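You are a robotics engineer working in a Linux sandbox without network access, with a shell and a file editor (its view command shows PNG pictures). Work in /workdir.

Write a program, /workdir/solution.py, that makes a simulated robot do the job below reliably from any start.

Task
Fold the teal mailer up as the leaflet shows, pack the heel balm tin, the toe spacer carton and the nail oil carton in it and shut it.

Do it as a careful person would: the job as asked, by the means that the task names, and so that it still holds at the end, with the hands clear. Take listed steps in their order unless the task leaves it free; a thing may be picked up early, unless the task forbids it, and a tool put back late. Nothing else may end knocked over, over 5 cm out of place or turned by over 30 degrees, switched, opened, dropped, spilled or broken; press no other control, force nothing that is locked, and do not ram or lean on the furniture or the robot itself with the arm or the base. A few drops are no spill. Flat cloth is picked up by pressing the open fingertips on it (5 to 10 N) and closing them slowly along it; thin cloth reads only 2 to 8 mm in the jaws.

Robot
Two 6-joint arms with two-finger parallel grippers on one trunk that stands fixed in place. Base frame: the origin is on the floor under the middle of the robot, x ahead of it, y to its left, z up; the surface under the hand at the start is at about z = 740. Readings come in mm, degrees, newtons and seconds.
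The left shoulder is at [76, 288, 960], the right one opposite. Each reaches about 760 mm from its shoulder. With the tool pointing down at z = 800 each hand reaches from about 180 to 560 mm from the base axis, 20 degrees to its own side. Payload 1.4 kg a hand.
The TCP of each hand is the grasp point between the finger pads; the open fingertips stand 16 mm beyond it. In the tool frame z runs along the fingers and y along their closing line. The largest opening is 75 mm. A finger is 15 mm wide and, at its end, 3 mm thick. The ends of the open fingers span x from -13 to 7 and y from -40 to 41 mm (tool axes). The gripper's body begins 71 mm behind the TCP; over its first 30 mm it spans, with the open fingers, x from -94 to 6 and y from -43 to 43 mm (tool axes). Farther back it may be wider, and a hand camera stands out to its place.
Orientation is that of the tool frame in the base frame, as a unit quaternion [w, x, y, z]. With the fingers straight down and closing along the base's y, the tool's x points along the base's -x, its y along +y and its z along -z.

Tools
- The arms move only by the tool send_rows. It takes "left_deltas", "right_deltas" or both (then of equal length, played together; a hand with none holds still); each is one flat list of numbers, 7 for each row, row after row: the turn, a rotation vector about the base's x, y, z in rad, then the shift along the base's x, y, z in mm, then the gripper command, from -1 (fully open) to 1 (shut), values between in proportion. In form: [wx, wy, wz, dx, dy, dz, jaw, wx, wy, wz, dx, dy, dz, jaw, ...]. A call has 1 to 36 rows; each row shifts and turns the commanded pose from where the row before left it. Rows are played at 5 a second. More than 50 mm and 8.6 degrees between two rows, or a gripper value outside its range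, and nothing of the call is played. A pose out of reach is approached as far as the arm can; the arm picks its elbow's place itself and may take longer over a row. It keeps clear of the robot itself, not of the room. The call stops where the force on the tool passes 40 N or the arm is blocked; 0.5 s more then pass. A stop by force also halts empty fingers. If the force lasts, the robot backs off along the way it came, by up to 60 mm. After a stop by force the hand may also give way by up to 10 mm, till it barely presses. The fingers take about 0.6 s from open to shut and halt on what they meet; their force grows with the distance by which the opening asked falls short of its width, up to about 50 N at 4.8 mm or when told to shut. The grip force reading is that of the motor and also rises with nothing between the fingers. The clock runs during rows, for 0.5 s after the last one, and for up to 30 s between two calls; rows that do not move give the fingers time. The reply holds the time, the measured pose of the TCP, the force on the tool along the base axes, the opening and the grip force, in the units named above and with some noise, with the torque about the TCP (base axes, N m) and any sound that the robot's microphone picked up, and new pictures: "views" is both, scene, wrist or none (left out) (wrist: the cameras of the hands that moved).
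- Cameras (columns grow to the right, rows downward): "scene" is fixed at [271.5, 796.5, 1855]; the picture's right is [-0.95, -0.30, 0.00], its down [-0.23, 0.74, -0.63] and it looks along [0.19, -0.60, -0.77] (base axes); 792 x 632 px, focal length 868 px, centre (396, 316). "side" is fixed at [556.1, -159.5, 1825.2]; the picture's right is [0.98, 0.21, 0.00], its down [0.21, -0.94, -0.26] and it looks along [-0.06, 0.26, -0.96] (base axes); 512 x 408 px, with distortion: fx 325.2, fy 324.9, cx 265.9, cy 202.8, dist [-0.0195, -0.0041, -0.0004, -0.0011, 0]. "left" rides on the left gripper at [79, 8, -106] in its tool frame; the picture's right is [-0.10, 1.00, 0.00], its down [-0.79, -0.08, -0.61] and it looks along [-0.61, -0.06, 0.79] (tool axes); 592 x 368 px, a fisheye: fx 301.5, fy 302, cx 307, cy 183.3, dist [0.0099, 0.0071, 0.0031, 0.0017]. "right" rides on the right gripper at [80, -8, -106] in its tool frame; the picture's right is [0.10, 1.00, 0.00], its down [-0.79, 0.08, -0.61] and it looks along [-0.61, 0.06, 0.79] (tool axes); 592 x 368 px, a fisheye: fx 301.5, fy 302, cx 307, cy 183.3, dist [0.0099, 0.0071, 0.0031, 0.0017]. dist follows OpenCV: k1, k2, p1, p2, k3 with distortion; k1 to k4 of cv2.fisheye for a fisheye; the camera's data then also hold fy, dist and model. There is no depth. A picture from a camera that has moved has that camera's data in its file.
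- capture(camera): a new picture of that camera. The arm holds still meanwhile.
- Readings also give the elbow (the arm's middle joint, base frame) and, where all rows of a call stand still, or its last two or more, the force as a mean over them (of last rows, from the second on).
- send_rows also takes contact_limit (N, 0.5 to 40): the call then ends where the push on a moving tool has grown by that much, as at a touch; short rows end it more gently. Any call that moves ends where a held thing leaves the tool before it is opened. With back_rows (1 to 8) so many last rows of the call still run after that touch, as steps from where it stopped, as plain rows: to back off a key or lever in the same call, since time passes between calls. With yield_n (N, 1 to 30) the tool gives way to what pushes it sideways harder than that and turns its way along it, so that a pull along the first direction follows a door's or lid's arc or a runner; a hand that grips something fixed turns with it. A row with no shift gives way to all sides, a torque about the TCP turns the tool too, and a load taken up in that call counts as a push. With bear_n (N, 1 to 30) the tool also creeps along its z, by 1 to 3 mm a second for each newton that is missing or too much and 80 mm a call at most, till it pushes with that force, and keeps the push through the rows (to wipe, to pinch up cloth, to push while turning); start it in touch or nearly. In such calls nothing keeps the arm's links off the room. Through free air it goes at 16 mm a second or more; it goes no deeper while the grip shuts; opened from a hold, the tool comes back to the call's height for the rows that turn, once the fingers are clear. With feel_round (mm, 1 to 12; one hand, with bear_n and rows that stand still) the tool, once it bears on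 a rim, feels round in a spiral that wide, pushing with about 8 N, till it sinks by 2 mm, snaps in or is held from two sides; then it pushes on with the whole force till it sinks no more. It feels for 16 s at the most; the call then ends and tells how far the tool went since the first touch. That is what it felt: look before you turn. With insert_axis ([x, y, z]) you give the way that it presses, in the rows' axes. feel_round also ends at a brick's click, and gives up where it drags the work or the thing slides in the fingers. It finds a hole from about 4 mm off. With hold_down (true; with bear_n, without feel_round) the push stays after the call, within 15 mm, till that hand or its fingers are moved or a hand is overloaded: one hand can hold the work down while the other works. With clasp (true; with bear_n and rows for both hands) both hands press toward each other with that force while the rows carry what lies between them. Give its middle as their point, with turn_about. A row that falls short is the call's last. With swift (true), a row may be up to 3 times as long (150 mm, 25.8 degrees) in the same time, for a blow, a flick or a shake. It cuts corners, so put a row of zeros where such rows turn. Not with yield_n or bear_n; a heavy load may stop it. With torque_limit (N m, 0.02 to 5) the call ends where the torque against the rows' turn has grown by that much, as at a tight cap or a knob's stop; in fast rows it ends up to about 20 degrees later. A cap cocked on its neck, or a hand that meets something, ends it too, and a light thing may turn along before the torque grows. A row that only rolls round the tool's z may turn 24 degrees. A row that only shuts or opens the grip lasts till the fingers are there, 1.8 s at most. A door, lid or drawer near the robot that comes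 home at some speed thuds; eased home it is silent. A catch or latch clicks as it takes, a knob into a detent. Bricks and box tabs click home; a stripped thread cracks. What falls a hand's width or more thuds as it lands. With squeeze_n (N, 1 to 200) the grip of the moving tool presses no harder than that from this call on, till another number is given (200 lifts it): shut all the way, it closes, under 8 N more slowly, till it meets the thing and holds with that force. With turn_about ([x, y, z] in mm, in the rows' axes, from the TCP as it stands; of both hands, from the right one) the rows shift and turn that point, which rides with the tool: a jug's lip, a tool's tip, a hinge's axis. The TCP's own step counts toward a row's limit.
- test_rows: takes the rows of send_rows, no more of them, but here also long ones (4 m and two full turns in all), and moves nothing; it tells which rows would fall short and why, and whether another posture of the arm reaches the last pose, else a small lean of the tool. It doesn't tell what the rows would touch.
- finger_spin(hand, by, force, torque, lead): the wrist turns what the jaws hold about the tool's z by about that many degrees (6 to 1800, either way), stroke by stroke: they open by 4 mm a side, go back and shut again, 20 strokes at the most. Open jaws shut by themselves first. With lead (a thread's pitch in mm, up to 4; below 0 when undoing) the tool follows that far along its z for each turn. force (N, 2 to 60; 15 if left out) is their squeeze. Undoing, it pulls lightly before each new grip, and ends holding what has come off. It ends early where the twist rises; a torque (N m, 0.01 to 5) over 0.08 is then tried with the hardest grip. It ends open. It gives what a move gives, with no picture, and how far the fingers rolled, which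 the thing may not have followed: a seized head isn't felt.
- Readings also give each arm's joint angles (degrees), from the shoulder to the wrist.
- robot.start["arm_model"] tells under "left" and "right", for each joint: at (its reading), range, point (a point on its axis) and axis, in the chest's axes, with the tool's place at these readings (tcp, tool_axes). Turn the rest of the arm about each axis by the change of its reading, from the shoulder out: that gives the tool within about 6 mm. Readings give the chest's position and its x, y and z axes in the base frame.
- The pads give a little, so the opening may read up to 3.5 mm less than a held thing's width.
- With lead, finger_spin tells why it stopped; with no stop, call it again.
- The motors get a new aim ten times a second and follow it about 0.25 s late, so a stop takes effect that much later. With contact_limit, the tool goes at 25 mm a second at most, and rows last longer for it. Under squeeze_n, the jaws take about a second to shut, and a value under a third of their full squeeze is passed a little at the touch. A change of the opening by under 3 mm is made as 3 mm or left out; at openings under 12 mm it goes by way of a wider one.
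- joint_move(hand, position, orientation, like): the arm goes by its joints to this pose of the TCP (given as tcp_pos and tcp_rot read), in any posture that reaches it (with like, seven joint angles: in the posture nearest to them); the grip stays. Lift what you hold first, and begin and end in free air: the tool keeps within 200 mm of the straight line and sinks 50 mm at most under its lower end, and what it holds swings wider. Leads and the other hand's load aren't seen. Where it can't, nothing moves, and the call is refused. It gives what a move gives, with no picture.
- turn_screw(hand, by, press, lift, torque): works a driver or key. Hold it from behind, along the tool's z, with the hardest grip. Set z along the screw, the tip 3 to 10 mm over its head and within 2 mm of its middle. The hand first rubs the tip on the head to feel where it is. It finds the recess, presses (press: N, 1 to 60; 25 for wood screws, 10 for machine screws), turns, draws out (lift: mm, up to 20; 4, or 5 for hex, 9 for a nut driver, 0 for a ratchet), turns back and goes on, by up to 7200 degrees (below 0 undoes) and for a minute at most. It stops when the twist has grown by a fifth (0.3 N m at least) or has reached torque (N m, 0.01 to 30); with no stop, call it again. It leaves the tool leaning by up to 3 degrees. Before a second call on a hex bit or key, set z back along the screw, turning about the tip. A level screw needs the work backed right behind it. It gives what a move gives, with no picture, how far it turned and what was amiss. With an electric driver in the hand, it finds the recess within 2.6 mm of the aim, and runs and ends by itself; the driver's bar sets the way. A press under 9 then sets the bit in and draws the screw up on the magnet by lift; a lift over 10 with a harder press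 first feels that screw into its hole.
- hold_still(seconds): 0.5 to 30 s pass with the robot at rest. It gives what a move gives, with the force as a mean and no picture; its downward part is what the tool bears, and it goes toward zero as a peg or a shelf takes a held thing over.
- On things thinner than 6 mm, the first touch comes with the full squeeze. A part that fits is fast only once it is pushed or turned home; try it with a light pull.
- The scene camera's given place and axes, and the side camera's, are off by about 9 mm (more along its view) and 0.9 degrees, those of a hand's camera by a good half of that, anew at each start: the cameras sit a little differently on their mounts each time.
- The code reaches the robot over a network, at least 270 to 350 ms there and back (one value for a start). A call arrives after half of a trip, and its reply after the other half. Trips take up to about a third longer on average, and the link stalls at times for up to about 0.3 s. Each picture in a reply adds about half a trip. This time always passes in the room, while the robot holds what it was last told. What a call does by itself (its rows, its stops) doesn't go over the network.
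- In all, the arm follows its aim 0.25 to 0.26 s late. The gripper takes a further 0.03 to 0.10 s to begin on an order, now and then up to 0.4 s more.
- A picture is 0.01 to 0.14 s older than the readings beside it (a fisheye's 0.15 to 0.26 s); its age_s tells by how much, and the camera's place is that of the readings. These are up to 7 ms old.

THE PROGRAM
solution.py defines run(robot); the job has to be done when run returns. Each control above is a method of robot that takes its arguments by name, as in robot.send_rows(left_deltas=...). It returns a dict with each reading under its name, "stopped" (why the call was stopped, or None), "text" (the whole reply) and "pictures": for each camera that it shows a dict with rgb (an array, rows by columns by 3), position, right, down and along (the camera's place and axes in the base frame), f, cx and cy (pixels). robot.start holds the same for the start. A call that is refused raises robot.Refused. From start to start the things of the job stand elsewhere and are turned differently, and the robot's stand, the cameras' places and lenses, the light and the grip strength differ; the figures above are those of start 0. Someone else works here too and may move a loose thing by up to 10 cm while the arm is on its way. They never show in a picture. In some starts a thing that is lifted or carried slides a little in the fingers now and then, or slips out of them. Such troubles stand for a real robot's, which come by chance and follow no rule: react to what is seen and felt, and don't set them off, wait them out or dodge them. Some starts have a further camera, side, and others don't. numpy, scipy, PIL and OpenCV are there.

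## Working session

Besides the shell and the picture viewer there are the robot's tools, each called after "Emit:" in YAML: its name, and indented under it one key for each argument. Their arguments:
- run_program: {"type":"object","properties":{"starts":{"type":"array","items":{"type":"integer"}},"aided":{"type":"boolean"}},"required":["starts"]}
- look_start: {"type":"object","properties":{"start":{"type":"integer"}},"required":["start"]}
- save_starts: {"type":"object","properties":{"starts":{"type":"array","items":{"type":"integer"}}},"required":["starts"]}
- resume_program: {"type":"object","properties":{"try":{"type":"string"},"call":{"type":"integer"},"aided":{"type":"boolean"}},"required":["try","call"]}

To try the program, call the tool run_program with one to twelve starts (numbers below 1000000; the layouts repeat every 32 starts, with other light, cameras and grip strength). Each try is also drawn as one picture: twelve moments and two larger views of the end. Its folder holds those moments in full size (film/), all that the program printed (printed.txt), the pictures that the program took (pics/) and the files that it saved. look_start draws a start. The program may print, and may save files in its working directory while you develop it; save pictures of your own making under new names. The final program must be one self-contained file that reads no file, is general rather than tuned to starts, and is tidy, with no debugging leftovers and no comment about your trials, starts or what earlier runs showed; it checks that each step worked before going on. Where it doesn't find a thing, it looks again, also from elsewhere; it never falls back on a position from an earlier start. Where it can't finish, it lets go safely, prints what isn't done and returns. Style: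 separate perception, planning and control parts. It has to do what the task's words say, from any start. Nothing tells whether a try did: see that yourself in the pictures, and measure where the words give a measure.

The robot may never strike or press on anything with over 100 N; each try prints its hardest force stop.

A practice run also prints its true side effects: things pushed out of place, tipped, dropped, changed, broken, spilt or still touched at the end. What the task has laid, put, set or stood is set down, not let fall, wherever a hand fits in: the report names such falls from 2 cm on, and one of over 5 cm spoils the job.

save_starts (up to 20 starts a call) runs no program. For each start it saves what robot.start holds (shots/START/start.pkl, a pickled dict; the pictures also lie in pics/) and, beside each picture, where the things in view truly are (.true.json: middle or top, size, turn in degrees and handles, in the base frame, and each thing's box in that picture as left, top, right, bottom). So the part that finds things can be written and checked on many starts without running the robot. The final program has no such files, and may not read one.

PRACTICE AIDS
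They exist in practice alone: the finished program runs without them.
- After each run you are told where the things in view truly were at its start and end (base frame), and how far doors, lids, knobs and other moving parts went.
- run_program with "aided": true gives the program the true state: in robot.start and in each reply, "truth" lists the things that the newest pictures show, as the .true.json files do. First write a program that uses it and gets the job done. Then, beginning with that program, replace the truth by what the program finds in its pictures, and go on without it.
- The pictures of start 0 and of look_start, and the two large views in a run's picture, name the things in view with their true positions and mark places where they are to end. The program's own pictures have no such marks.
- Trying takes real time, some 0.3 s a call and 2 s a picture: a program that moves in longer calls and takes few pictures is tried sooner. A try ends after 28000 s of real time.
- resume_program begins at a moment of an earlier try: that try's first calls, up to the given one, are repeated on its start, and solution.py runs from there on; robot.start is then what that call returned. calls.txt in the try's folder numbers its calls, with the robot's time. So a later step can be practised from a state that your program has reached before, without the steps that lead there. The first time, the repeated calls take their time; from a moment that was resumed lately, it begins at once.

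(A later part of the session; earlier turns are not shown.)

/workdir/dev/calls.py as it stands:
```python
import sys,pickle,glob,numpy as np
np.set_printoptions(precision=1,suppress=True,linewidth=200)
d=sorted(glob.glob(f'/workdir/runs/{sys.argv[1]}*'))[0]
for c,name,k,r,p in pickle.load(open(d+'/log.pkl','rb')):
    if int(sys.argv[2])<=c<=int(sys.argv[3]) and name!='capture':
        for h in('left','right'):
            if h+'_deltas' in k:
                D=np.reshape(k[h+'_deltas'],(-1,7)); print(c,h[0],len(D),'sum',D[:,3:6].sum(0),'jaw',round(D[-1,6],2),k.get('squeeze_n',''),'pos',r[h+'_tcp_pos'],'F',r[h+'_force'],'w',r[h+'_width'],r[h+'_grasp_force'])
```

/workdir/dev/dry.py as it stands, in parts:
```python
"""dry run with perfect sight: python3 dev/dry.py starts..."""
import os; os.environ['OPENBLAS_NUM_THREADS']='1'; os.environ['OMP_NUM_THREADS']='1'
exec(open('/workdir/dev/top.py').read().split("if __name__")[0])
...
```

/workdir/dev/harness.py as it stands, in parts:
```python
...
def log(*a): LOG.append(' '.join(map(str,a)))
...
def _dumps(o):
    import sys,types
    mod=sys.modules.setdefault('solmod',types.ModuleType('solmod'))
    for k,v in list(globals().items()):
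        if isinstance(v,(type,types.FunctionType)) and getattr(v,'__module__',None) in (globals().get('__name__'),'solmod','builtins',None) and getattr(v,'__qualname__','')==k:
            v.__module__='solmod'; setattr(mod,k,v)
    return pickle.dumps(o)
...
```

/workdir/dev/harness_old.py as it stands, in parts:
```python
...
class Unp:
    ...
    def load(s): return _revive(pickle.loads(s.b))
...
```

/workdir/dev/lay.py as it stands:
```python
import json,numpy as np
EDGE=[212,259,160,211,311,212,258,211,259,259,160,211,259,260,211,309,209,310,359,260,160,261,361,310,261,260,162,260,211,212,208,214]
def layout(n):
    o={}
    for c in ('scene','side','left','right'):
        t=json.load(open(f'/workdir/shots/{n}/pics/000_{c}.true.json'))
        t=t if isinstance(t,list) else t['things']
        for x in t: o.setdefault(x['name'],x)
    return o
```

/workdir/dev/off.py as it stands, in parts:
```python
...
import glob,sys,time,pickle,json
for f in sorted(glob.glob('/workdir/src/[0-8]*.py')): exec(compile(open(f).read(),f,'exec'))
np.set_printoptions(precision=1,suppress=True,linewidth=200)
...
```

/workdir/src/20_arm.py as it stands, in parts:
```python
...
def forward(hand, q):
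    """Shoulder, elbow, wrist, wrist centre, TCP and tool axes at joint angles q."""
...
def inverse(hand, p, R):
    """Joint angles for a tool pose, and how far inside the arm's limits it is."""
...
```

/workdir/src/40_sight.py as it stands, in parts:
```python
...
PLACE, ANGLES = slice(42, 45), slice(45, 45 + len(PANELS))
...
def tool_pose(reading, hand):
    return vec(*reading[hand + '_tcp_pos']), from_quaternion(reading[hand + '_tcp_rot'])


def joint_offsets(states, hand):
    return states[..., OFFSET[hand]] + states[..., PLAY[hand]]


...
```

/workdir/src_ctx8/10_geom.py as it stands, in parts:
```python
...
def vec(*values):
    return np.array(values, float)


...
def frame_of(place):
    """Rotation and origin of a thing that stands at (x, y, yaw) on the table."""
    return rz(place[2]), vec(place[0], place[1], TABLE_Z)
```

Emit:
run_program:
  starts: [1,2,3,4]
  aided: true

```text
start 1: the program ran to its end; ended at 114 s after 44 calls; force stops 0; side effects: none; picture: runs/041_start1/film.png
truly, at the start (base frame, mm): teal mailer middle [471.0, 233.0, 741.0], turned -78.0 degrees; heel balm tin middle [454.0, -249.0, 756.0], turned 8.0 degrees; teal mailer inside top [475.0, 234.0, 743.0], turned -78.0 degrees; toe spacer carton middle [435.0, -170.0, 756.0], turned 14.0 degrees; nail oil carton middle [418.0, -97.0, 757.0], turned 19.0 degrees; teal mailer front wall middle [381.0, 213.0, 741.0], turned to 0.0 degrees (shut 90.0, open 0.0); teal mailer right front ear middle [409.0, 89.0, 741.0], turned to -0.0 degrees (shut 90.0, open 0.0); order board middle [436.0, -173.0, 744.0], turned 14.0 degrees; teal mailer left front ear middle [355.0, 338.0, 741.0], turned to -0.0 degrees (shut 90.0, open 0.0); teal mailer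 right outer wall middle [500.0, 101.0, 741.0], turned to 0.0 degrees (shut 90.0, open 0.0); teal mailer right wall top middle [507.0, 67.0, 741.0], turned to 0.0 degrees (shut 90.0, open 0.0); teal mailer left outer wall middle [443.0, 365.0, 741.0], turned to 0.0 degrees (shut 90.0, open 0.0); teal mailer right inner wall middle [515.0, 34.0, 741.0], turned to 0.0 degrees (shut 90.0, open 0.0); teal mailer back wall middle [562.0, 253.0, 741.0], turned to -0.0 degrees (shut 90.0, open 0.0); teal mailer left wall top middle [435.0, 399.0, 741.0], turned to 0.0 degrees (shut 90.0, open 0.0); teal mailer right back ear middle [588.0, 128.0, 741.0], turned to 0.0 degrees (shut 90.0, open 0.0)
truly, at the end (base frame, mm): teal mailer middle [415.0, 147.0, 742.0], turned 9.0 degrees; heel balm tin middle [454.0, -249.0, 756.0], turned 8.0 degrees; teal mailer inside top [415.0, 151.0, 743.0], turned 9.0 degrees; toe spacer carton middle [435.0, -170.0, 756.0], turned 14.0 degrees; nail oil carton middle [418.0, -97.0, 757.0], turned 19.0 degrees; teal mailer left lid wing middle [273.0, 313.0, 742.0], turned to 0.2 degrees (shut 90.0, open 0.0); teal mailer tuck flap middle [374.0, 416.0, 742.0], turned to 0.0 degrees (shut 90.0, open 0.0); teal mailer lid middle [387.0, 330.0, 742.0], turned to 0.0 degrees (shut 90.0, open 0.0); teal mailer back wall middle [401.0, 239.0, 742.0], turned to -0.0 degrees (shut 90.0, open 0.0); teal mailer left back ear middle [275.0, 218.0, 742.0], turned to 0.2 degrees (shut 90.0, open 0.0); teal mailer right lid wing middle [501.0, 348.0, 742.0], turned to 0.1 degrees (shut 90.0, open 0.0); order board middle [436.0, -173.0, 744.0], turned 14.0 degrees; teal mailer right back ear middle [527.0, 258.0, 742.0], turned to 0.1 degrees (shut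 90.0, open 0.0); teal mailer left outer wall middle [282.0, 126.0, 742.0], turned to 0.4 degrees (shut 90.0, open 0.0); teal mailer left wall top middle [248.0, 121.0, 742.0], turned to -0.0 degrees (shut 90.0, open 0.0); teal mailer left inner wall middle [214.0, 116.0, 742.0], turned to -0.0 degrees (shut 90.0, open 0.0)
truly, parts that move: teal mailer front wall turns from 90 (shut) to 0 (open) degrees: 0 at the start, 0 to 145.4 on the way, 76.6 at the end; teal mailer right front ear turns from 90 (shut) to 0 (open) degrees: -0 at the start, -15.3 to -0 on the way, -6.2 at the end; teal mailer left front ear turns from 90 (shut) to 0 (open) degrees: -0 at the start, -15.3 to -0 on the way, -6.2 at the end; teal mailer right outer wall turns from 90 (shut) to 0 (open) degrees: 0 at the start, 0 to 0.4 on the way, 0.2 at the end; teal mailer right wall top turns from 90 (shut) to 0 (open) degrees: 0 at the start, 0 to 0 on the way, -0 at the end; teal mailer left outer wall turns from 90 (shut) to 0 (open) degrees: 0 at the start, 0 to 0.4 on the way, 0.4 at the end; teal mailer right inner wall turns from 90 (shut) to 0 (open) degrees: 0 at the start, 0 to 0 on the way, 0 at the end; teal mailer back wall turns from 90 (shut) to 0 (open) degrees: -0 at the start, -0 to 2 on the way, -0 at the end
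stopped
wall 07:24:19 07:28:26 calls 44 time 112.1 real 247

start 2: the program ran to its end; ended at 134 s after 54 calls; force stops 0; side effects: none; picture: runs/041_start2/film.png
truly, at the start (base frame, mm): teal mailer middle [306.0, 136.0, 741.0], turned -75.0 degrees; heel balm tin middle [518.0, -147.0, 756.0], turned 95.0 degrees; teal mailer inside top [310.0, 137.0, 743.0], turned -75.0 degrees; toe spacer carton middle [438.0, -162.0, 756.0], turned 101.0 degrees; nail oil carton middle [364.0, -176.0, 757.0], turned 106.0 degrees; teal mailer right inner wall middle [361.0, -61.0, 741.0], turned to 0.0 degrees (shut 90.0, open 0.0); teal mailer front wall middle [217.0, 111.0, 741.0], turned to 0.0 degrees (shut 90.0, open 0.0); order board middle [441.0, -161.0, 744.0], turned 100.0 degrees; teal mailer right wall top middle [352.0, -28.0, 741.0], turned to 0.0 degrees (shut 90.0, open 0.0); teal mailer right front ear middle [252.0, -12.0, 741.0], turned to -0.0 degrees (shut 90.0, open 0.0); teal mailer right outer wall middle [342.0, 5.0, 741.0], turned to 0.0 degrees (shut 90.0, open 0.0); teal mailer left front ear middle [184.0, 234.0, 741.0], turned to -0.0 degrees (shut 90.0, open 0.0); teal mailer back wall middle [396.0, 160.0, 741.0], turned to -0.0 degrees (shut 90.0, open 0.0); teal mailer left outer wall middle [271.0, 266.0, 741.0], turned to 0.0 degrees (shut 90.0, open 0.0); teal mailer right back ear middle [429.0, 37.0, 741.0], turned to 0.0 degrees (shut 90.0, open 0.0); teal mailer left wall top middle [261.0, 299.0, 741.0], turned to 0.0 degrees (shut 90.0, open 0.0)
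truly, at the end (base frame, mm): teal mailer middle [417.0, 150.0, 742.0], turned 10.0 degrees; heel balm tin middle [518.0, -147.0, 756.0], turned 95.0 degrees; teal mailer inside top [416.0, 154.0, 743.0], turned 10.0 degrees; toe spacer carton middle [438.0, -162.0, 756.0], turned 101.0 degrees; nail oil carton middle [364.0, -176.0, 757.0], turned 106.0 degrees; teal mailer tuck flap middle [368.0, 418.0, 742.0], turned to 0.0 degrees (shut 90.0, open 0.0); teal mailer left lid wing middle [270.0, 312.0, 742.0], turned to 0.2 degrees (shut 90.0, open 0.0); teal mailer lid middle [384.0, 332.0, 742.0], turned to 0.0 degrees (shut 90.0, open 0.0); teal mailer back wall middle [400.0, 242.0, 742.0], turned to -0.0 degrees (shut 90.0, open 0.0); teal mailer left back ear middle [275.0, 218.0, 742.0], turned to 0.3 degrees (shut 90.0, open 0.0); teal mailer right lid wing middle [497.0, 353.0, 742.0], turned to 0.3 degrees (shut 90.0, open 0.0); order board middle [441.0, -161.0, 744.0], turned 100.0 degrees; teal mailer right back ear middle [526.0, 263.0, 742.0], turned to 0.4 degrees (shut 90.0, open 0.0); teal mailer left outer wall middle [284.0, 126.0, 742.0], turned to 0.4 degrees (shut 90.0, open 0.0); teal mailer left wall top middle [250.0, 120.0, 742.0], turned to 0.0 degrees (shut 90.0, open 0.0); teal mailer left inner wall middle [216.0, 114.0, 742.0], turned to -0.0 degrees (shut 90.0, open 0.0)
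truly, parts that move: teal mailer right inner wall turns from 90 (shut) to 0 (open) degrees: 0 at the start, 0 to 0 on the way, -0 at the end; teal mailer front wall turns from 90 (shut) to 0 (open) degrees: 0 at the start, 0 to 144.7 on the way, 76.3 at the end; teal mailer right wall top turns from 90 (shut) to 0 (open) degrees: 0 at the start, 0 to 0 on the way, 0 at the end; teal mailer right front ear turns from 90 (shut) to 0 (open) degrees: -0 at the start, -14 to -0 on the way, -5.4 at the end; teal mailer right outer wall turns from 90 (shut) to 0 (open) degrees: 0 at the start, 0 to 0.3 on the way, 0.1 at the end; teal mailer left front ear turns from 90 (shut) to 0 (open) degrees: -0 at the start, -14 to -0 on the way, -5.4 at the end; teal mailer back wall turns from 90 (shut) to 0 (open) degrees: -0 at the start, -0 to 1.6 on the way, -0 at the end; teal mailer left outer wall turns from 90 (shut) to 0 (open) degrees: 0 at the start, 0 to 0.4 on the way, 0.4 at the end
stopped
wall 07:24:19 07:28:53 calls 54 time 132.6 real 273

start 3: the program ran to its end; ended at 227 s after 91 calls; force stops 0; side effects: none; picture: runs/041_start3/film.png
truly, at the start (base frame, mm): teal mailer middle [405.0, 256.0, 741.0], turned -127.0 degrees; heel balm tin middle [262.0, -85.0, 756.0], turned -100.0 degrees; teal mailer inside top [408.0, 254.0, 743.0], turned -127.0 degrees; toe spacer carton middle [342.0, -93.0, 756.0], turned -95.0 degrees; nail oil carton middle [417.0, -100.0, 757.0], turned -90.0 degrees; order board middle [339.0, -92.0, 744.0], turned -95.0 degrees; teal mailer front wall middle [331.0, 311.0, 741.0], turned to 0.0 degrees (shut 90.0, open 0.0); teal mailer right front ear middle [256.0, 208.0, 741.0], turned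 to -0.0 degrees (shut 90.0, open 0.0); teal mailer right outer wall middle [325.0, 148.0, 741.0], turned to 0.0 degrees (shut 90.0, open 0.0); teal mailer right inner wall middle [284.0, 92.0, 741.0], turned to 0.0 degrees (shut 90.0, open 0.0); teal mailer right wall top middle [304.0, 120.0, 741.0], turned to 0.0 degrees (shut 90.0, open 0.0); teal mailer right back ear middle [403.0, 99.0, 741.0], turned to 0.0 degrees (shut 90.0, open 0.0); teal mailer right lid wing middle [485.0, 53.0, 741.0], turned to 0.0 degrees (shut 90.0, open 0.0); teal mailer left front ear middle [407.0, 413.0, 741.0], turned to -0.0 degrees (shut 90.0, open 0.0); teal mailer back wall middle [480.0, 201.0, 741.0], turned to -0.0 degrees (shut 90.0, open 0.0); teal mailer left outer wall middle [486.0, 364.0, 741.0], turned to 0.0 degrees (shut 90.0, open 0.0)
truly, at the end (base frame, mm): teal mailer middle [425.0, 169.0, 742.0], turned 10.0 degrees; heel balm tin middle [262.0, -85.0, 756.0], turned -100.0 degrees; teal mailer inside top [424.0, 173.0, 743.0], turned 10.0 degrees; toe spacer carton middle [342.0, -93.0, 756.0], turned -95.0 degrees; nail oil carton middle [417.0, -100.0, 757.0], turned -90.0 degrees; teal mailer left lid wing middle [278.0, 331.0, 742.0], turned to 1.2 degrees (shut 90.0, open 0.0); teal mailer lid middle [392.0, 351.0, 742.0], turned to 0.1 degrees (shut 90.0, open 0.0); teal mailer tuck flap middle [377.0, 437.0, 742.0], turned to 0.0 degrees (shut 90.0, open 0.0); teal mailer back wall middle [408.0, 261.0, 742.0], turned to -0.0 degrees (shut 90.0, open 0.0); teal mailer left back ear middle [283.0, 237.0, 742.0], turned to 1.1 degrees (shut 90.0, open 0.0); teal mailer right lid wing middle [506.0, 372.0, 742.0], turned to 0.7 degrees (shut 90.0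, open 0.0); teal mailer right back ear middle [534.0, 282.0, 742.0], turned to 0.7 degrees (shut 90.0, open 0.0); teal mailer left outer wall middle [292.0, 145.0, 742.0], turned to 0.0 degrees (shut 90.0, open 0.0); teal mailer left wall top middle [258.0, 139.0, 742.0], turned to -0.0 degrees (shut 90.0, open 0.0); teal mailer left inner wall middle [224.0, 133.0, 742.0], turned to 0.0 degrees (shut 90.0, open 0.0); order board middle [339.0, -92.0, 744.0], turned -95.0 degrees
truly, parts that move: teal mailer front wall turns from 90 (shut) to 0 (open) degrees: 0 at the start, 0 to 84.3 on the way, 47.1 at the end; teal mailer right front ear turns from 90 (shut) to 0 (open) degrees: -0 at the start, -0 to -0 on the way, -0 at the end; teal mailer right outer wall turns from 90 (shut) to 0 (open) degrees: 0 at the start, 0 to 0.7 on the way, 0.4 at the end; teal mailer right inner wall turns from 90 (shut) to 0 (open) degrees: 0 at the start, 0 to 0 on the way, -0 at the end; teal mailer right wall top turns from 90 (shut) to 0 (open) degrees: 0 at the start, 0 to 0 on the way, -0 at the end; teal mailer right back ear turns from 90 (shut) to 0 (open) degrees: 0 at the start, 0 to 0.7 on the way, 0.7 at the end; teal mailer right lid wing turns from 90 (shut) to 0 (open) degrees: 0 at the start, 0 to 0.7 on the way, 0.7 at the end; teal mailer left front ear turns from 90 (shut) to 0 (open) degrees: -0 at the start, -0 to -0 on the way, -0 at the end
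fold up the front wall: the left fingers stand 0 mm apart, not 0 to 9
stopped
wall 07:24:19 07:30:47 calls 91 time 224.9 real 387

start 4: the program ran to its end; ended at 140 s after 57 calls; force stops 0; side effects: none; picture: runs/041_start4/film.png
truly, at the start (base frame, mm): teal mailer middle [448.0, 195.0, 741.0], turned -105.0 degrees; heel balm tin middle [447.0, -228.0, 756.0], turned -54.0 degrees; teal mailer inside top [452.0, 194.0, 743.0], turned -105.0 degrees; toe spacer carton middle [507.0, -174.0, 756.0], turned -49.0 degrees; nail oil carton middle [564.0, -125.0, 757.0], turned -44.0 degrees; teal mailer front wall middle [359.0, 220.0, 741.0], turned to 0.0 degrees (shut 90.0, open 0.0); teal mailer right front ear middle [326.0, 96.0, 741.0], turned to -0.0 degrees (shut 90.0, open 0.0); teal mailer right outer wall middle [413.0, 65.0, 741.0], turned to 0.0 degrees (shut 90.0, open 0.0); teal mailer right wall top middle [403.0, 31.0, 741.0], turned to 0.0 degrees (shut 90.0, open 0.0); teal mailer left front ear middle [393.0, 342.0, 741.0], turned to -0.0 degrees (shut 90.0, open 0.0); teal mailer right inner wall middle [394.0, -2.0, 741.0], turned to 0.0 degrees (shut 90.0, open 0.0); teal mailer right back ear middle [503.0, 48.0, 741.0], turned to 0.0 degrees (shut 90.0, open 0.0); teal mailer back wall middle [538.0, 170.0, 741.0], turned to -0.0 degrees (shut 90.0, open 0.0); teal mailer left outer wall middle [484.0, 325.0, 741.0], turned to 0.0 degrees (shut 90.0, open 0.0); teal mailer left wall top middle [493.0, 359.0, 741.0], turned to 0.0 degrees (shut 90.0, open 0.0); teal mailer left back ear middle [570.0, 294.0, 741.0], turned to 0.0 degrees (shut 90.0, open 0.0)
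truly, at the end (base frame, mm): teal mailer middle [431.0, 144.0, 742.0], turned 8.0 degrees; heel balm tin middle [447.0, -228.0, 756.0], turned -54.0 degrees; teal mailer inside top [431.0, 148.0, 743.0], turned 8.0 degrees; toe spacer carton middle [507.0, -174.0, 756.0], turned -49.0 degrees; nail oil carton middle [564.0, -125.0, 757.0], turned -44.0 degrees; teal mailer left lid wing middle [292.0, 312.0, 742.0], turned to 0.7 degrees (shut 90.0, open 0.0); teal mailer lid middle [406.0, 327.0, 742.0], turned to 0.0 degrees (shut 90.0, open 0.0); teal mailer tuck flap middle [394.0, 414.0, 742.0], turned to 0.0 degrees (shut 90.0, open 0.0); teal mailer back wall middle [419.0, 236.0, 742.0], turned to -0.0 degrees (shut 90.0, open 0.0); teal mailer left back ear middle [293.0, 218.0, 742.0], turned to 0.5 degrees (shut 90.0, open 0.0); teal mailer right lid wing middle [520.0, 343.0, 742.0], turned to 0.1 degrees (shut 90.0, open 0.0); teal mailer right back ear middle [545.0, 252.0, 742.0], turned to 0.1 degrees (shut 90.0, open 0.0); teal mailer left outer wall middle [297.0, 126.0, 742.0], turned to 0.6 degrees (shut 90.0, open 0.0); teal mailer left wall top middle [263.0, 121.0, 742.0], turned to -0.0 degrees (shut 90.0, open 0.0); order board middle [505.0, -176.0, 744.0], turned -49.0 degrees; teal mailer left inner wall middle [229.0, 116.0, 742.0], turned to 0.0 degrees (shut 90.0, open 0.0)
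truly, parts that move: teal mailer front wall turns from 90 (shut) to 0 (open) degrees: 0 at the start, 0 to 145.1 on the way, 76.7 at the end; teal mailer right front ear turns from 90 (shut) to 0 (open) degrees: -0 at the start, -14.6 to -0 on the way, -6 at the end; teal mailer right outer wall turns from 90 (shut) to 0 (open) degrees: 0 at the start, 0 to 0.6 on the way, 0.2 at the end; teal mailer right wall top turns from 90 (shut) to 0 (open) degrees: 0 at the start, 0 to 0 on the way, -0 at the end; teal mailer left front ear turns from 90 (shut) to 0 (open) degrees: -0 at the start, -14.6 to -0 on the way, -6 at the end; teal mailer right inner wall turns from 90 (shut) to 0 (open) degrees: 0 at the start, 0 to 0 on the way, 0 at the end; teal mailer right back ear turns from 90 (shut) to 0 (open) degrees: 0 at the start, 0 to 0.1 on the way, 0.1 at the end; teal mailer back wall turns from 90 (shut) to 0 (open) degrees: -0 at the start, -0 to 2.3 on the way, -0 at the end
stopped
wall 07:24:19 07:29:07 calls 57 time 137.9 real 288
```

```bash
cd /workdir && cat > last.sh <<'E'
cd /workdir; for D in $(ls -d runs/${1}_start${2:-*}); do echo $D; grep -v '^      ~' $D/trace.txt | grep -v 'stops so far' | cut -c1-${W:-150}; done
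E
for s in 2 3 4; do sh last.sh 041 $s | grep -v spot | tail -n +5; done
```

```text
# fold up the front wall @8 t=12 real=36
 = pry_up Ltrunk=-21@3/14 REFUSED lean=-25 along=-75 left camera=1 inset=8 
 = drag_blank Rik=10@0/15 u=30 v=0 lean=0 camera=90 left [385 154 15]
   [11] look l 0.96 [306 136 15] err [1 -2 -1]  
   [18] look lr 0.95 moved[-20 -2 0] [364 155 16] err [1 -3 -1]  
# fold up the front wall @18 t=42 real=86
 = pry_up Rik=10@0/14 lean=3 along=-50 left camera=1 inset=8 
   [21] look l 0.98 [364 155 16] err [2 -3 -1]  
   [29] look lr 0.97 [362 155 16] err [2 -3 -1] fr=16(+0) 
# fold up the front wall @29 t=66 real=127
 = carry Rik=10@0/23 lean=10 along=-21 tilt=6 left camera=1 [420 120 100]
   [32] look l 0.98 [362 155 16] err [2 -3 -1]  
   [42] look lr 0.95 moved[-3 25 -0] [415 148 100] err [2 -3 -0]  
# fold up the front wall @42 t=102 real=212
 = set_front_wall Rik=10@0/25 lean=9 along=47 tilt=20 left camera=1 angle=150 
   [45] look l 0.97 [415 148 100] err [2 -4 -1] fr=47(-0) 
   [54] look lr 0.95 [417 150 100] err [3 -3 -1]  
stopped
wall 07:24:19 07:28:53 calls 54 time 132.6 real 273
# fold up the front wall @8 t=12 real=36
 = pry_up Rik=11@0/14 lean=3 along=-50 left camera=-1 inset=8 
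   [11] look l 0.95 [405 256 -37] err [-6 2 0]  
   [19] look lr 0.96 [404 258 -37] err [-6 2 0] fr=6(-0) 
# fold up the front wall @19 t=40 real=78
 = pry_up Rik=11@0/14 lean=3 along=-50 left camera=-1 inset=6 
   [22] look l 0.94 [404 258 -37] err [-6 2 0]  
   [30] look lr 0.97 [401 259 -37] err [-6 3 0] fr=10(+0) 
# fold up the front wall @30 t=66 real=120
 = pry_up Rik=11@0/14 lean=3 along=-50 left camera=-1 inset=11 
   [33] look l 0.94 [401 259 -37] err [-7 3 0]  
   [41] look lr 0.97 [400 260 -38] err [-6 3 0]  
# fold up the front wall @41 t=92 real=160
 = carry Ltrunk=-4@0/28 REFUSED lean=-3 along=-29 tilt=5 left camera=1 [420 160 100]
 = carry Lik=3@26/27 REFUSED lean=-20 along=0 tilt=5 left camera=1 [395 186 76]
 = carry Ltrunk=9@0/23 lean=-23 along=3 tilt=5 left camera=1 [382 212 45]
   [44] look l 0.97 [400 260 -38] err [-7 4 0]  
   TEXT 46 ['stopped in row 5 (left hand): the held thing left the tool; the commanded pose is now the measured one']
fold up the front wall: the left fingers stand 0 mm apart, not 0 to 9
   [54] look lr 0.96 moved[75 -31 -2] [476 228 -39] err [-8 6 0]  
# fold up the front wall @54 t=135 real=220
 = pry_up Rik=11@0/14 lean=3 along=-66 left camera=-1 inset=8 
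   [57] look l 0.93 [476 228 -39] err [-7 5 0]  
   [65] look lr 0.96 [476 229 -40] err [-7 5 1] fr=22(+0) 
# fold up the front wall @65 t=161 real=261
 = carry Lik=3@32/33 REFUSED lean=9 along=-70 tilt=5 left camera=1 [420 160 100]
 = carry Rik=11@0/29 lean=-6 along=-61 tilt=13 left camera=1 [395 178 65]
   [68] look l 0.95 [476 229 -40] err [-7 5 1]  
   [78] look lr 0.93 moved[7 25 0] [408 199 65] err [-6 4 0] fr=45(-4) 
# fold up the front wall @78 t=198 real=346
 = carry Rik=11@0/25 lean=10 along=0 tilt=13 left camera=1 [420 160 100]
   [81] look l 0.93 [408 199 65] err [-6 5 0]  
   [91] look lr 0.91 moved[-1 13 1] [425 169 100] err [-5 4 1]  
stopped
wall 07:24:19 07:30:47 calls 91 time 224.9 real 387
# fold up the front wall @8 t=11 real=36
 = pry_up Lik=9@8/14 lean=-5 along=54 left camera=1 inset=8 
   [11] look l 0.91 [448 195 -15] err [-10 9 1]  
   [19] look lr 0.97 [446 197 -14] err [-11 10 1] fr=3(+1) 
# fold up the front wall @19 t=46 real=92
 = pry_up Lik=10@8/14 lean=1 along=54 left camera=1 inset=6 
   [22] look l 0.93 [446 197 -14] err [-12 10 1]  
   [30] look lr 0.97 [443 198 -13] err [-13 11 1] fr=17(+1) 
# fold up the front wall @30 t=74 real=137
 = carry Rik=12@0/30 lean=10 along=55 tilt=13 left camera=1 [420 120 100]
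   [33] look l 0.96 [443 198 -13] err [-13 11 1]  
   [43] look lr 0.94 moved[-2 37 -1] [429 146 98] err [-11 11 1]  
# fold up the front wall @43 t=105 real=214
 = set_front_wall Rik=13@0/25 lean=4 along=45 tilt=20 left camera=1 angle=150 
   [47] look l 0.97 [429 146 98] err [-12 9 1] fr=44(+0) 
   [57] look lr 0.97 [431 144 98] err [-12 10 1]  
stopped
wall 07:24:19 07:29:07 calls 57 time 137.9 real 288
```

```bash
cd /workdir && sed -i "s#runs/{sys.argv\[1\]}\*#runs/{sys.argv[1].replace(\":\",\"_start\")}{\"\" if \":\" in sys.argv[1] else \"*\"}#" dev/calls.py && cat dev/runlib.py && for a in "1 12 14" "2 22 24" "3 12 14" "3 23 25" "3 34 36" "3 58 60" "4 12 14" "4 23 25"; do set -- $a; echo start $1; python3 dev/calls.py 041:$1 $2 $3 | cut -c1-150; grep -E "~($2|$(($2+1))|$3) " runs/041_start$1/trace.txt | tr -s ' ' | tr '\n' ' '; echo; done; grep -E "fr=" runs/041_start1/trace.txt
```

```text
import pickle,glob,json,cv2,numpy as np,os
def rundir(r): return sorted(glob.glob(f'/workdir/runs/{int(r):03d}_*'))[0]
def load_log(r):
    """list of (call,name,args,reply,{camera:file})"""
    d=rundir(r); log=pickle.load(open(d+'/log.pkl','rb')); out=[]
    files=sorted(glob.glob(d+'/pics/*.png')); first=os.path.basename(files[0])[:3]
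    need=sum(len(e[4]) for e in log); files=files[len(files)-need:] if need else []
    for c,name,k,rep,cams in log:
        pics={}
        for cam in cams:
            f=next(f for f in files if f.endswith(cam+'.png')); files.remove(f); pics[cam]=f
        out.append((c,name,k,rep,pics))
    return out
def picture(f):
    P=json.load(open(f[:-4]+'.json')); P['rgb']=cv2.imread(f)[...,::-1].copy(); return P
start 1
12 l 13 sum [-46.6  11.2 -62.1] jaw -1.0  pos [366.8, 261.9, 756.2] F [2.5, 1.2, 22.2] w 74.8 0.0
13 l 6 sum [12.3  2.4  1.9] jaw 1.0 10.0 pos [366.9, 261.4, 756.6] F [-1.4, 0.9, 20.6] w 62.3 7.5
14 l 26 sum [60.4  5.4  8.7] jaw 1.0  pos [387.6, 266.3, 778.1] F [-2.5, -0.5, 12.7] w 59.2 5.8
 ~12 move l at [-53 52 3] short [5 -2 -3] w 74.8  ~13 move l at [-53 52 3] short [6 -2 -3] w 62.3  ~14 move l at [-53 52 3] short [5 -2 -3] w 59.2 
start 2
22 l 13 sum [-27.1  11.1 -58.6] jaw -1.0  pos [285.2, 81.0, 757.4] F [2.8, 0.9, 18.9] w 74.5 0.1
23 l 6 sum [8.5 0.4 0.9] jaw 1.0 10.0 pos [284.2, 81.7, 757.1] F [-3.0, -0.3, 19.6] w 63.4 15.8
24 l 26 sum [52.2 -2.  11.7] jaw 1.0  pos [303.3, 86.3, 778.8] F [-6.0, -0.3, 10.8] w 59.0 6.5
 ~22 move l at [-53 -50 3] short [5 -1 -3] w 74.5  ~23 move l at [-53 -50 3] short [6 -2 -3] w 63.4  ~24 move l at [-53 -50 3] short [6 -3 -0] w 59.0 
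start 3
12 l 13 sum [-32.   10.7 -51.3] jaw -1.0  pos [300.6, 271.4, 756.5] F [-1.4, 1.4, 21.5] w 74.7 0.1
13 l 6 sum [10.2 -3.5  1.6] jaw 1.0 10.0 pos [301.1, 270.6, 756.9] F [-1.0, 2.8, 19.1] w 68.1 13.2
14 l 26 sum [ 52.2 -26.6   2.8] jaw 1.0  pos [318.5, 254.3, 765.9] F [-2.8, 1.3, 10.1] w 38.7 0.1
 ~12 move l at [-53 -50 3] short [4 1 -2] w 74.7  ~13 move l at [-53 -50 3] short [3 2 -2] w 68.1  ~14 move l at [-53 -50 3] short [-3 2 6] w 38.7 
start 3
23 l 13 sum [-30.7   9.8 -50. ] jaw -1.0  pos [298.2, 275.9, 756.7] F [1.3, 0.2, 20.0] w 74.7 0.1
24 l 6 sum [10.2 -3.4  1.6] jaw 1.0 10.0 pos [299.1, 274.8, 756.8] F [-1.5, 2.7, 18.1] w 64.8 12.7
25 l 25 sum [ 51.8 -26.6   2.3] jaw 1.0  pos [316.4, 257.7, 764.1] F [-3.9, 2.4, 8.7] w 34.5 0.1
 ~23 move l at [-56 -50 3] short [3 -0 -2] w 74.7  ~24 move l at [-56 -50 3] short [2 -0 -3] w 64.8  ~25 move l at [-56 -50 3] short [-5 0 7] w 34.5 
start 3
34 l 13 sum [-31.7   9.6 -51.7] jaw -1.0  pos [298.7, 274.4, 756.6] F [2.7, -0.7, 19.7] w 74.4 0.0
35 l 6 sum [10.1 -3.4  1.6] jaw 1.0 10.0 pos [298.5, 273.5, 756.8] F [-0.5, 3.0, 19.2] w 69.9 11.0
36 l 25 sum [ 51.3 -26.8   1.8] jaw 1.0  pos [316.0, 256.9, 764.0] F [-1.8, 1.2, 7.6] w 33.9 0.1
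 ~34 move l at [-50 -50 3] short [3 1 -2] w 74.4  ~35 move l at [-50 -50 3] short [3 2 -3] w 69.9  ~36 move l at [-50 -50 3] short [-4 2 6] w 33.9 
start 3
58 l 13 sum [-34.4  13.3 -59.9] jaw -1.0  pos [362.1, 236.0, 756.6] F [2.2, -2.5, 17.1] w 74.7 0.1
59 l 6 sum [10.  -4.8  2. ] jaw 1.0 10.0 pos [361.6, 235.8, 756.6] F [-0.7, 1.4, 15.9] w 63.9 10.3
60 l 25 sum [ 48.8 -29.6   1.9] jaw 1.0  pos [373.3, 222.7, 771.1] F [-4.5, 2.9, 10.8] w 58.2 9.4
 ~58 move l at [-53 -66 3] short [4 1 -2] w 74.7  ~59 move l at [-53 -66 3] short [4 1 -2] w 63.9  ~60 move l at [-53 -66 3] short [4 2 -0] w 58.2 
start 4
12 l 14 sum [-45.2  -5.  -61.7] jaw -1.0  pos [366.9, 269.6, 756.6] F [0.9, -0.9, 16.9] w 74.5 0.1
13 l 6 sum [12.  -3.7  2.8] jaw 1.0 10.0 pos [367.7, 269.5, 757.0] F [-1.4, -0.5, 14.6] w 65.8 7.1
14 l 26 sum [57.3 -9.7  2.5] jaw 1.0  pos [388.5, 263.7, 754.7] F [-5.3, 1.6, 7.0] w 29.4 0.1
 ~12 move l at [-53 54 3] short [7 1 2] w 74.5  ~13 move l at [-53 54 3] short [6 1 1] w 65.8  ~14 move l at [-53 54 3] short [1 3 19] w 29.4 
start 4
23 l 14 sum [-46.3  -2.4 -60.5] jaw -1.0  pos [358.2, 266.9, 757.6] F [1.1, -1.6, 19.2] w 74.5 0.0
24 l 6 sum [12.5 -3.2  2.8] jaw 1.0 10.0 pos [359.2, 266.3, 757.6] F [0.3, -0.7, 17.6] w 61.2 7.7
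25 l 26 sum [ 60.1 -10.1   0.6] jaw 1.0  pos [373.1, 262.2, 764.5] F [-6.5, 1.4, 9.1] w 58.4 7.4
 ~23 move l at [-56 54 3] short [8 1 1] w 74.5  ~24 move l at [-56 54 3] short [7 1 1] w 61.2  ~25 move l at [-56 54 3] short [10 3 7] w 58.4 
   [19] look lr 0.97 [470 233 12] err [-2 -2 -0] fr=15(-0) 
   [35] look l 0.94 [414 147 99] err [0 1 -0] fr=44(+0) 
```

```bash
cd /workdir && cat dev/off.py | head -30; cat > dev/rl.py <<'E'
"""load a run: R=Run('041:3'); R.reading(call); R.state(call) -> (sight mean, box) valid at that call"""
import os; os.environ['OPENBLAS_NUM_THREADS']='1'
import glob,sys
exec(''.join(open(f).read()+'\n' for f in sorted(glob.glob('/workdir/src/[0-8]*.py'))+['/workdir/dev/harness.py']))
print=builtins.print; _dumps(0)
class Run:
    def __init__(s,n):
        s.d=glob.glob('/workdir/runs/'+(n.replace(':','_start') if ':' in n else n+'*'))[0]
        s.log={e[0]:e for e in pickle.load(open(s.d+'/log.pkl','rb'))}; s.looks=pickle.load(open(s.d+'/looks.pkl','rb'))
    def reading(s,c): return s.log[c][3]
    def state(s,c):
        k=min(k for k in s.looks if k>c); d=pickle.loads(s.looks[k])[0]; return d['mean']
    def tool(s,c,hand):
        """estimated TCP and axes in the mailer's frame as last seen"""
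        st=s.state(c); q=inverse(hand,*tool_pose(s.reading(c),hand))[0]+joint_offsets(st,hand); *_,p,R=forward(hand,q); T,o=frame_of(st[PLACE]); return (p-o)@T,T.T@R
    def pictures(s,c):
        """pictures of the captures that end at call c"""
        import json
        files=sorted(glob.glob(s.d+'/pics/*.png')); caps=[k for k in sorted(s.log) if s.log[k][4]]; files=dict(zip(caps,files[len(files)-len(caps):])); out=[]
        while c in files:
            P=json.load(open(files[c][:-4]+'.json')); P['rgb']=cv2.imread(files[c])[...,::-1].copy(); cam=s.log[c][4][0]; out.insert(0,(cam,P)); c-=1
            if cam=='scene': break
        return out
E
cat > /tmp/a.py <<'E'
exec(open('/workdir/dev/rl.py').read())
for n,c,res in (('041:1',12,15),('041:2',22,16),('041:3',12,6),('041:3',23,10),('041:3',34,11),('041:3',58,22),('041:4',12,3),('041:4',23,17),('040',12,6),('040',33,20)):
    r=Run(n); out=f'{n} rest {res}: '
    for k in (c,c+1,c+2):
        p,R=r.tool(k,'left'); w=r.reading(k)['left_width']; tips=sorted([p+R@vec(0,s*w/2,16) for s in(1,-1)],key=lambda t:t[0])
        out+=f' tilt {np.degrees(np.arctan2(R[0,2],-R[2,2])):5.1f} outer {tips[0][[0,2]]} inner {tips[1][[0,2]]} |'
    print(out)
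E
python3 /tmp/a.py
```

```text
"""offline helpers"""
import glob,sys,time,pickle,json
for f in sorted(glob.glob('/workdir/src/[0-8]*.py')): exec(compile(open(f).read(),f,'exec'))
np.set_printoptions(precision=1,suppress=True,linewidth=200)
sys.path.insert(0,'/workdir/dev')
from lay import EDGE,layout
COLS=['Lik','Lbox','Ltab','Lblk','Ltrunk','Rik','Rbox','Rtab','Rblk','Rtrunk','arms']
def board(n):
    t=layout(n)['toe spacer carton']; return Block((*t['centre'][:2],t['yaw']+90),(120,65),26)
def world(place,folds={},blocks=()):
    return Mover(Mailer(place).folded(folds),{h:free_way(h,PARK,75.) for h in SIDE},list(blocks))
def start_place(n):
    m=layout(n)['teal mailer']; return (*m['centre'][:2],m['yaw']+90)
def why(w,move,c,k=3):
    r=Rehearsal(w); move(r,**c); M=r.margins(); o=np.argsort(M.min(0))[:k]
    return ' '.join(f'{COLS[i]}={M[:,i].min():.0f}@{M[:,i].argmin()}/{len(M)}' for i in o)
def show(c): return 'dict('+', '.join(f'{k}={round(v) if isinstance(v,(float,np.floating)) else v!r}' for k,v in c.items() if k not in('route',))+')'
def search(w,move,fixed,n=60,trials=250,enough=20,seed=0,keep=None):
    rng=np.random.default_rng(seed); seeds=[]
    for i in range(n):
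        c={k:rng.uniform(*v) for k,v in move.limits.items()}
        c.update({k:(v[rng.integers(len(v))] if isinstance(v,tuple) else v) for k,v in fixed.items()}); seeds.append(c)
    return tune(w,move,seeds,enough,trials)
def draw(box,hands,az,el,size=(300,270),k=.62,ctr=(0,0,80),label=''):
    f=rz(az)@ry(el)@X; r=rz(az)@-Y; d=np.cross(f,r); im=np.full((size[1],size[0],3),255,np.uint8)
    pr=lambda P:np.round((np.c_[(P-ctr)@r,(P-ctr)@d]*k+np.array(size)/2)*8).astype(np.int32)
    it=[]; Rs,ps=panel_frames(box.angles); T,o=frame_of(box.place)
    for i,pn in enumerate(PANELS):
        P=pn.corners@Rs[i].T+ps[i]; it.append(((P@f).mean()+(1000 if P[:,2].max()<3 else 0),pr(P),(200,200,90)))
    bp=lambda x,y,z:[(a,b,c) for a in x for b in y for c in z]
041:1 rest 15:  tilt   2.0 outer [-133.3   -0.7] inner [-58.6   1.9] | tilt   1.8 outer [-127.2    0. ] inner [-64.9   1.9] | tilt -39.3 outer [-109.    44.8] inner [-63.2   7.3] |
041:2 rest 16:  tilt   1.5 outer [-132.5   -0.1] inner [-58.    1.9] | tilt   1.7 outer [-127.7   -0.3] inner [-64.3   1.6] | tilt -39.7 outer [-110.2   41.8] inner [-64.8   4.2] |
041:3 rest 6:  tilt   1.7 outer [-131.5   -1.5] inner [-56.9   0.8] | tilt   2.0 outer [-127.3   -1.2] inner [-59.2   1.2] | tilt -37.8 outer [-94.1  27.5] inner [-63.5   3.8] |
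041:3 rest 10:  tilt   1.7 outer [-133.5   -0.8] inner [-58.8   1.4] | tilt   2.0 outer [-127.1   -0.8] inner [-62.3   1.5] | tilt -37.8 outer [-93.3  25.5] inner [-66.    4.4] |
041:3 rest 11:  tilt   1.6 outer [-128.4   -0.7] inner [-54.    1.5] | tilt   1.7 outer [-125.7   -0.5] inner [-55.9   1.6] | tilt -38.1 outer [-89.2  26.1] inner [-62.5   5.2] |
041:3 rest 22:  tilt   1.7 outer [-131.4   -1.4] inner [-56.7   0.8] | tilt   1.7 outer [-126.2   -1.2] inner [-62.4   0.6] | tilt -39.1 outer [-108.3   41.2] inner [-63.1   4.5] |
041:4 rest 3:  tilt   1.6 outer [-134.4   -4.8] inner [-59.9  -2.7] | tilt   1.9 outer [-129.2   -4.6] inner [-63.4  -2.3] | tilt -38.1 outer [-94.6  12.7] inner [-71.5  -5.4] |
041:4 rest 17:  tilt   1.7 outer [-138.3   -4.2] inner [-63.8  -2. ] | tilt   2.1 outer [-130.4   -4.2] inner [-69.2  -2. ] | tilt -40.2 outer [-115.8   34.7] inner [-71.1  -2.9] |
040 rest 6:  tilt   1.5 outer [-134.1   -0.7] inner [-59.5   1.2] | tilt   1.7 outer [-129.6   -1. ] inner [-63.5   1. ] | tilt -38.9 outer [-94.   23.9] inner [-66.    1.4] |
040 rest 20:  tilt   1.5 outer [-132.8   -0.7] inner [-58.3   1.2] | tilt   1.7 outer [-127.7   -1. ] inner [-66.    0.8] | tilt -39.8 outer [-111.2   39.9] inner [-65.7   1.9] |
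```

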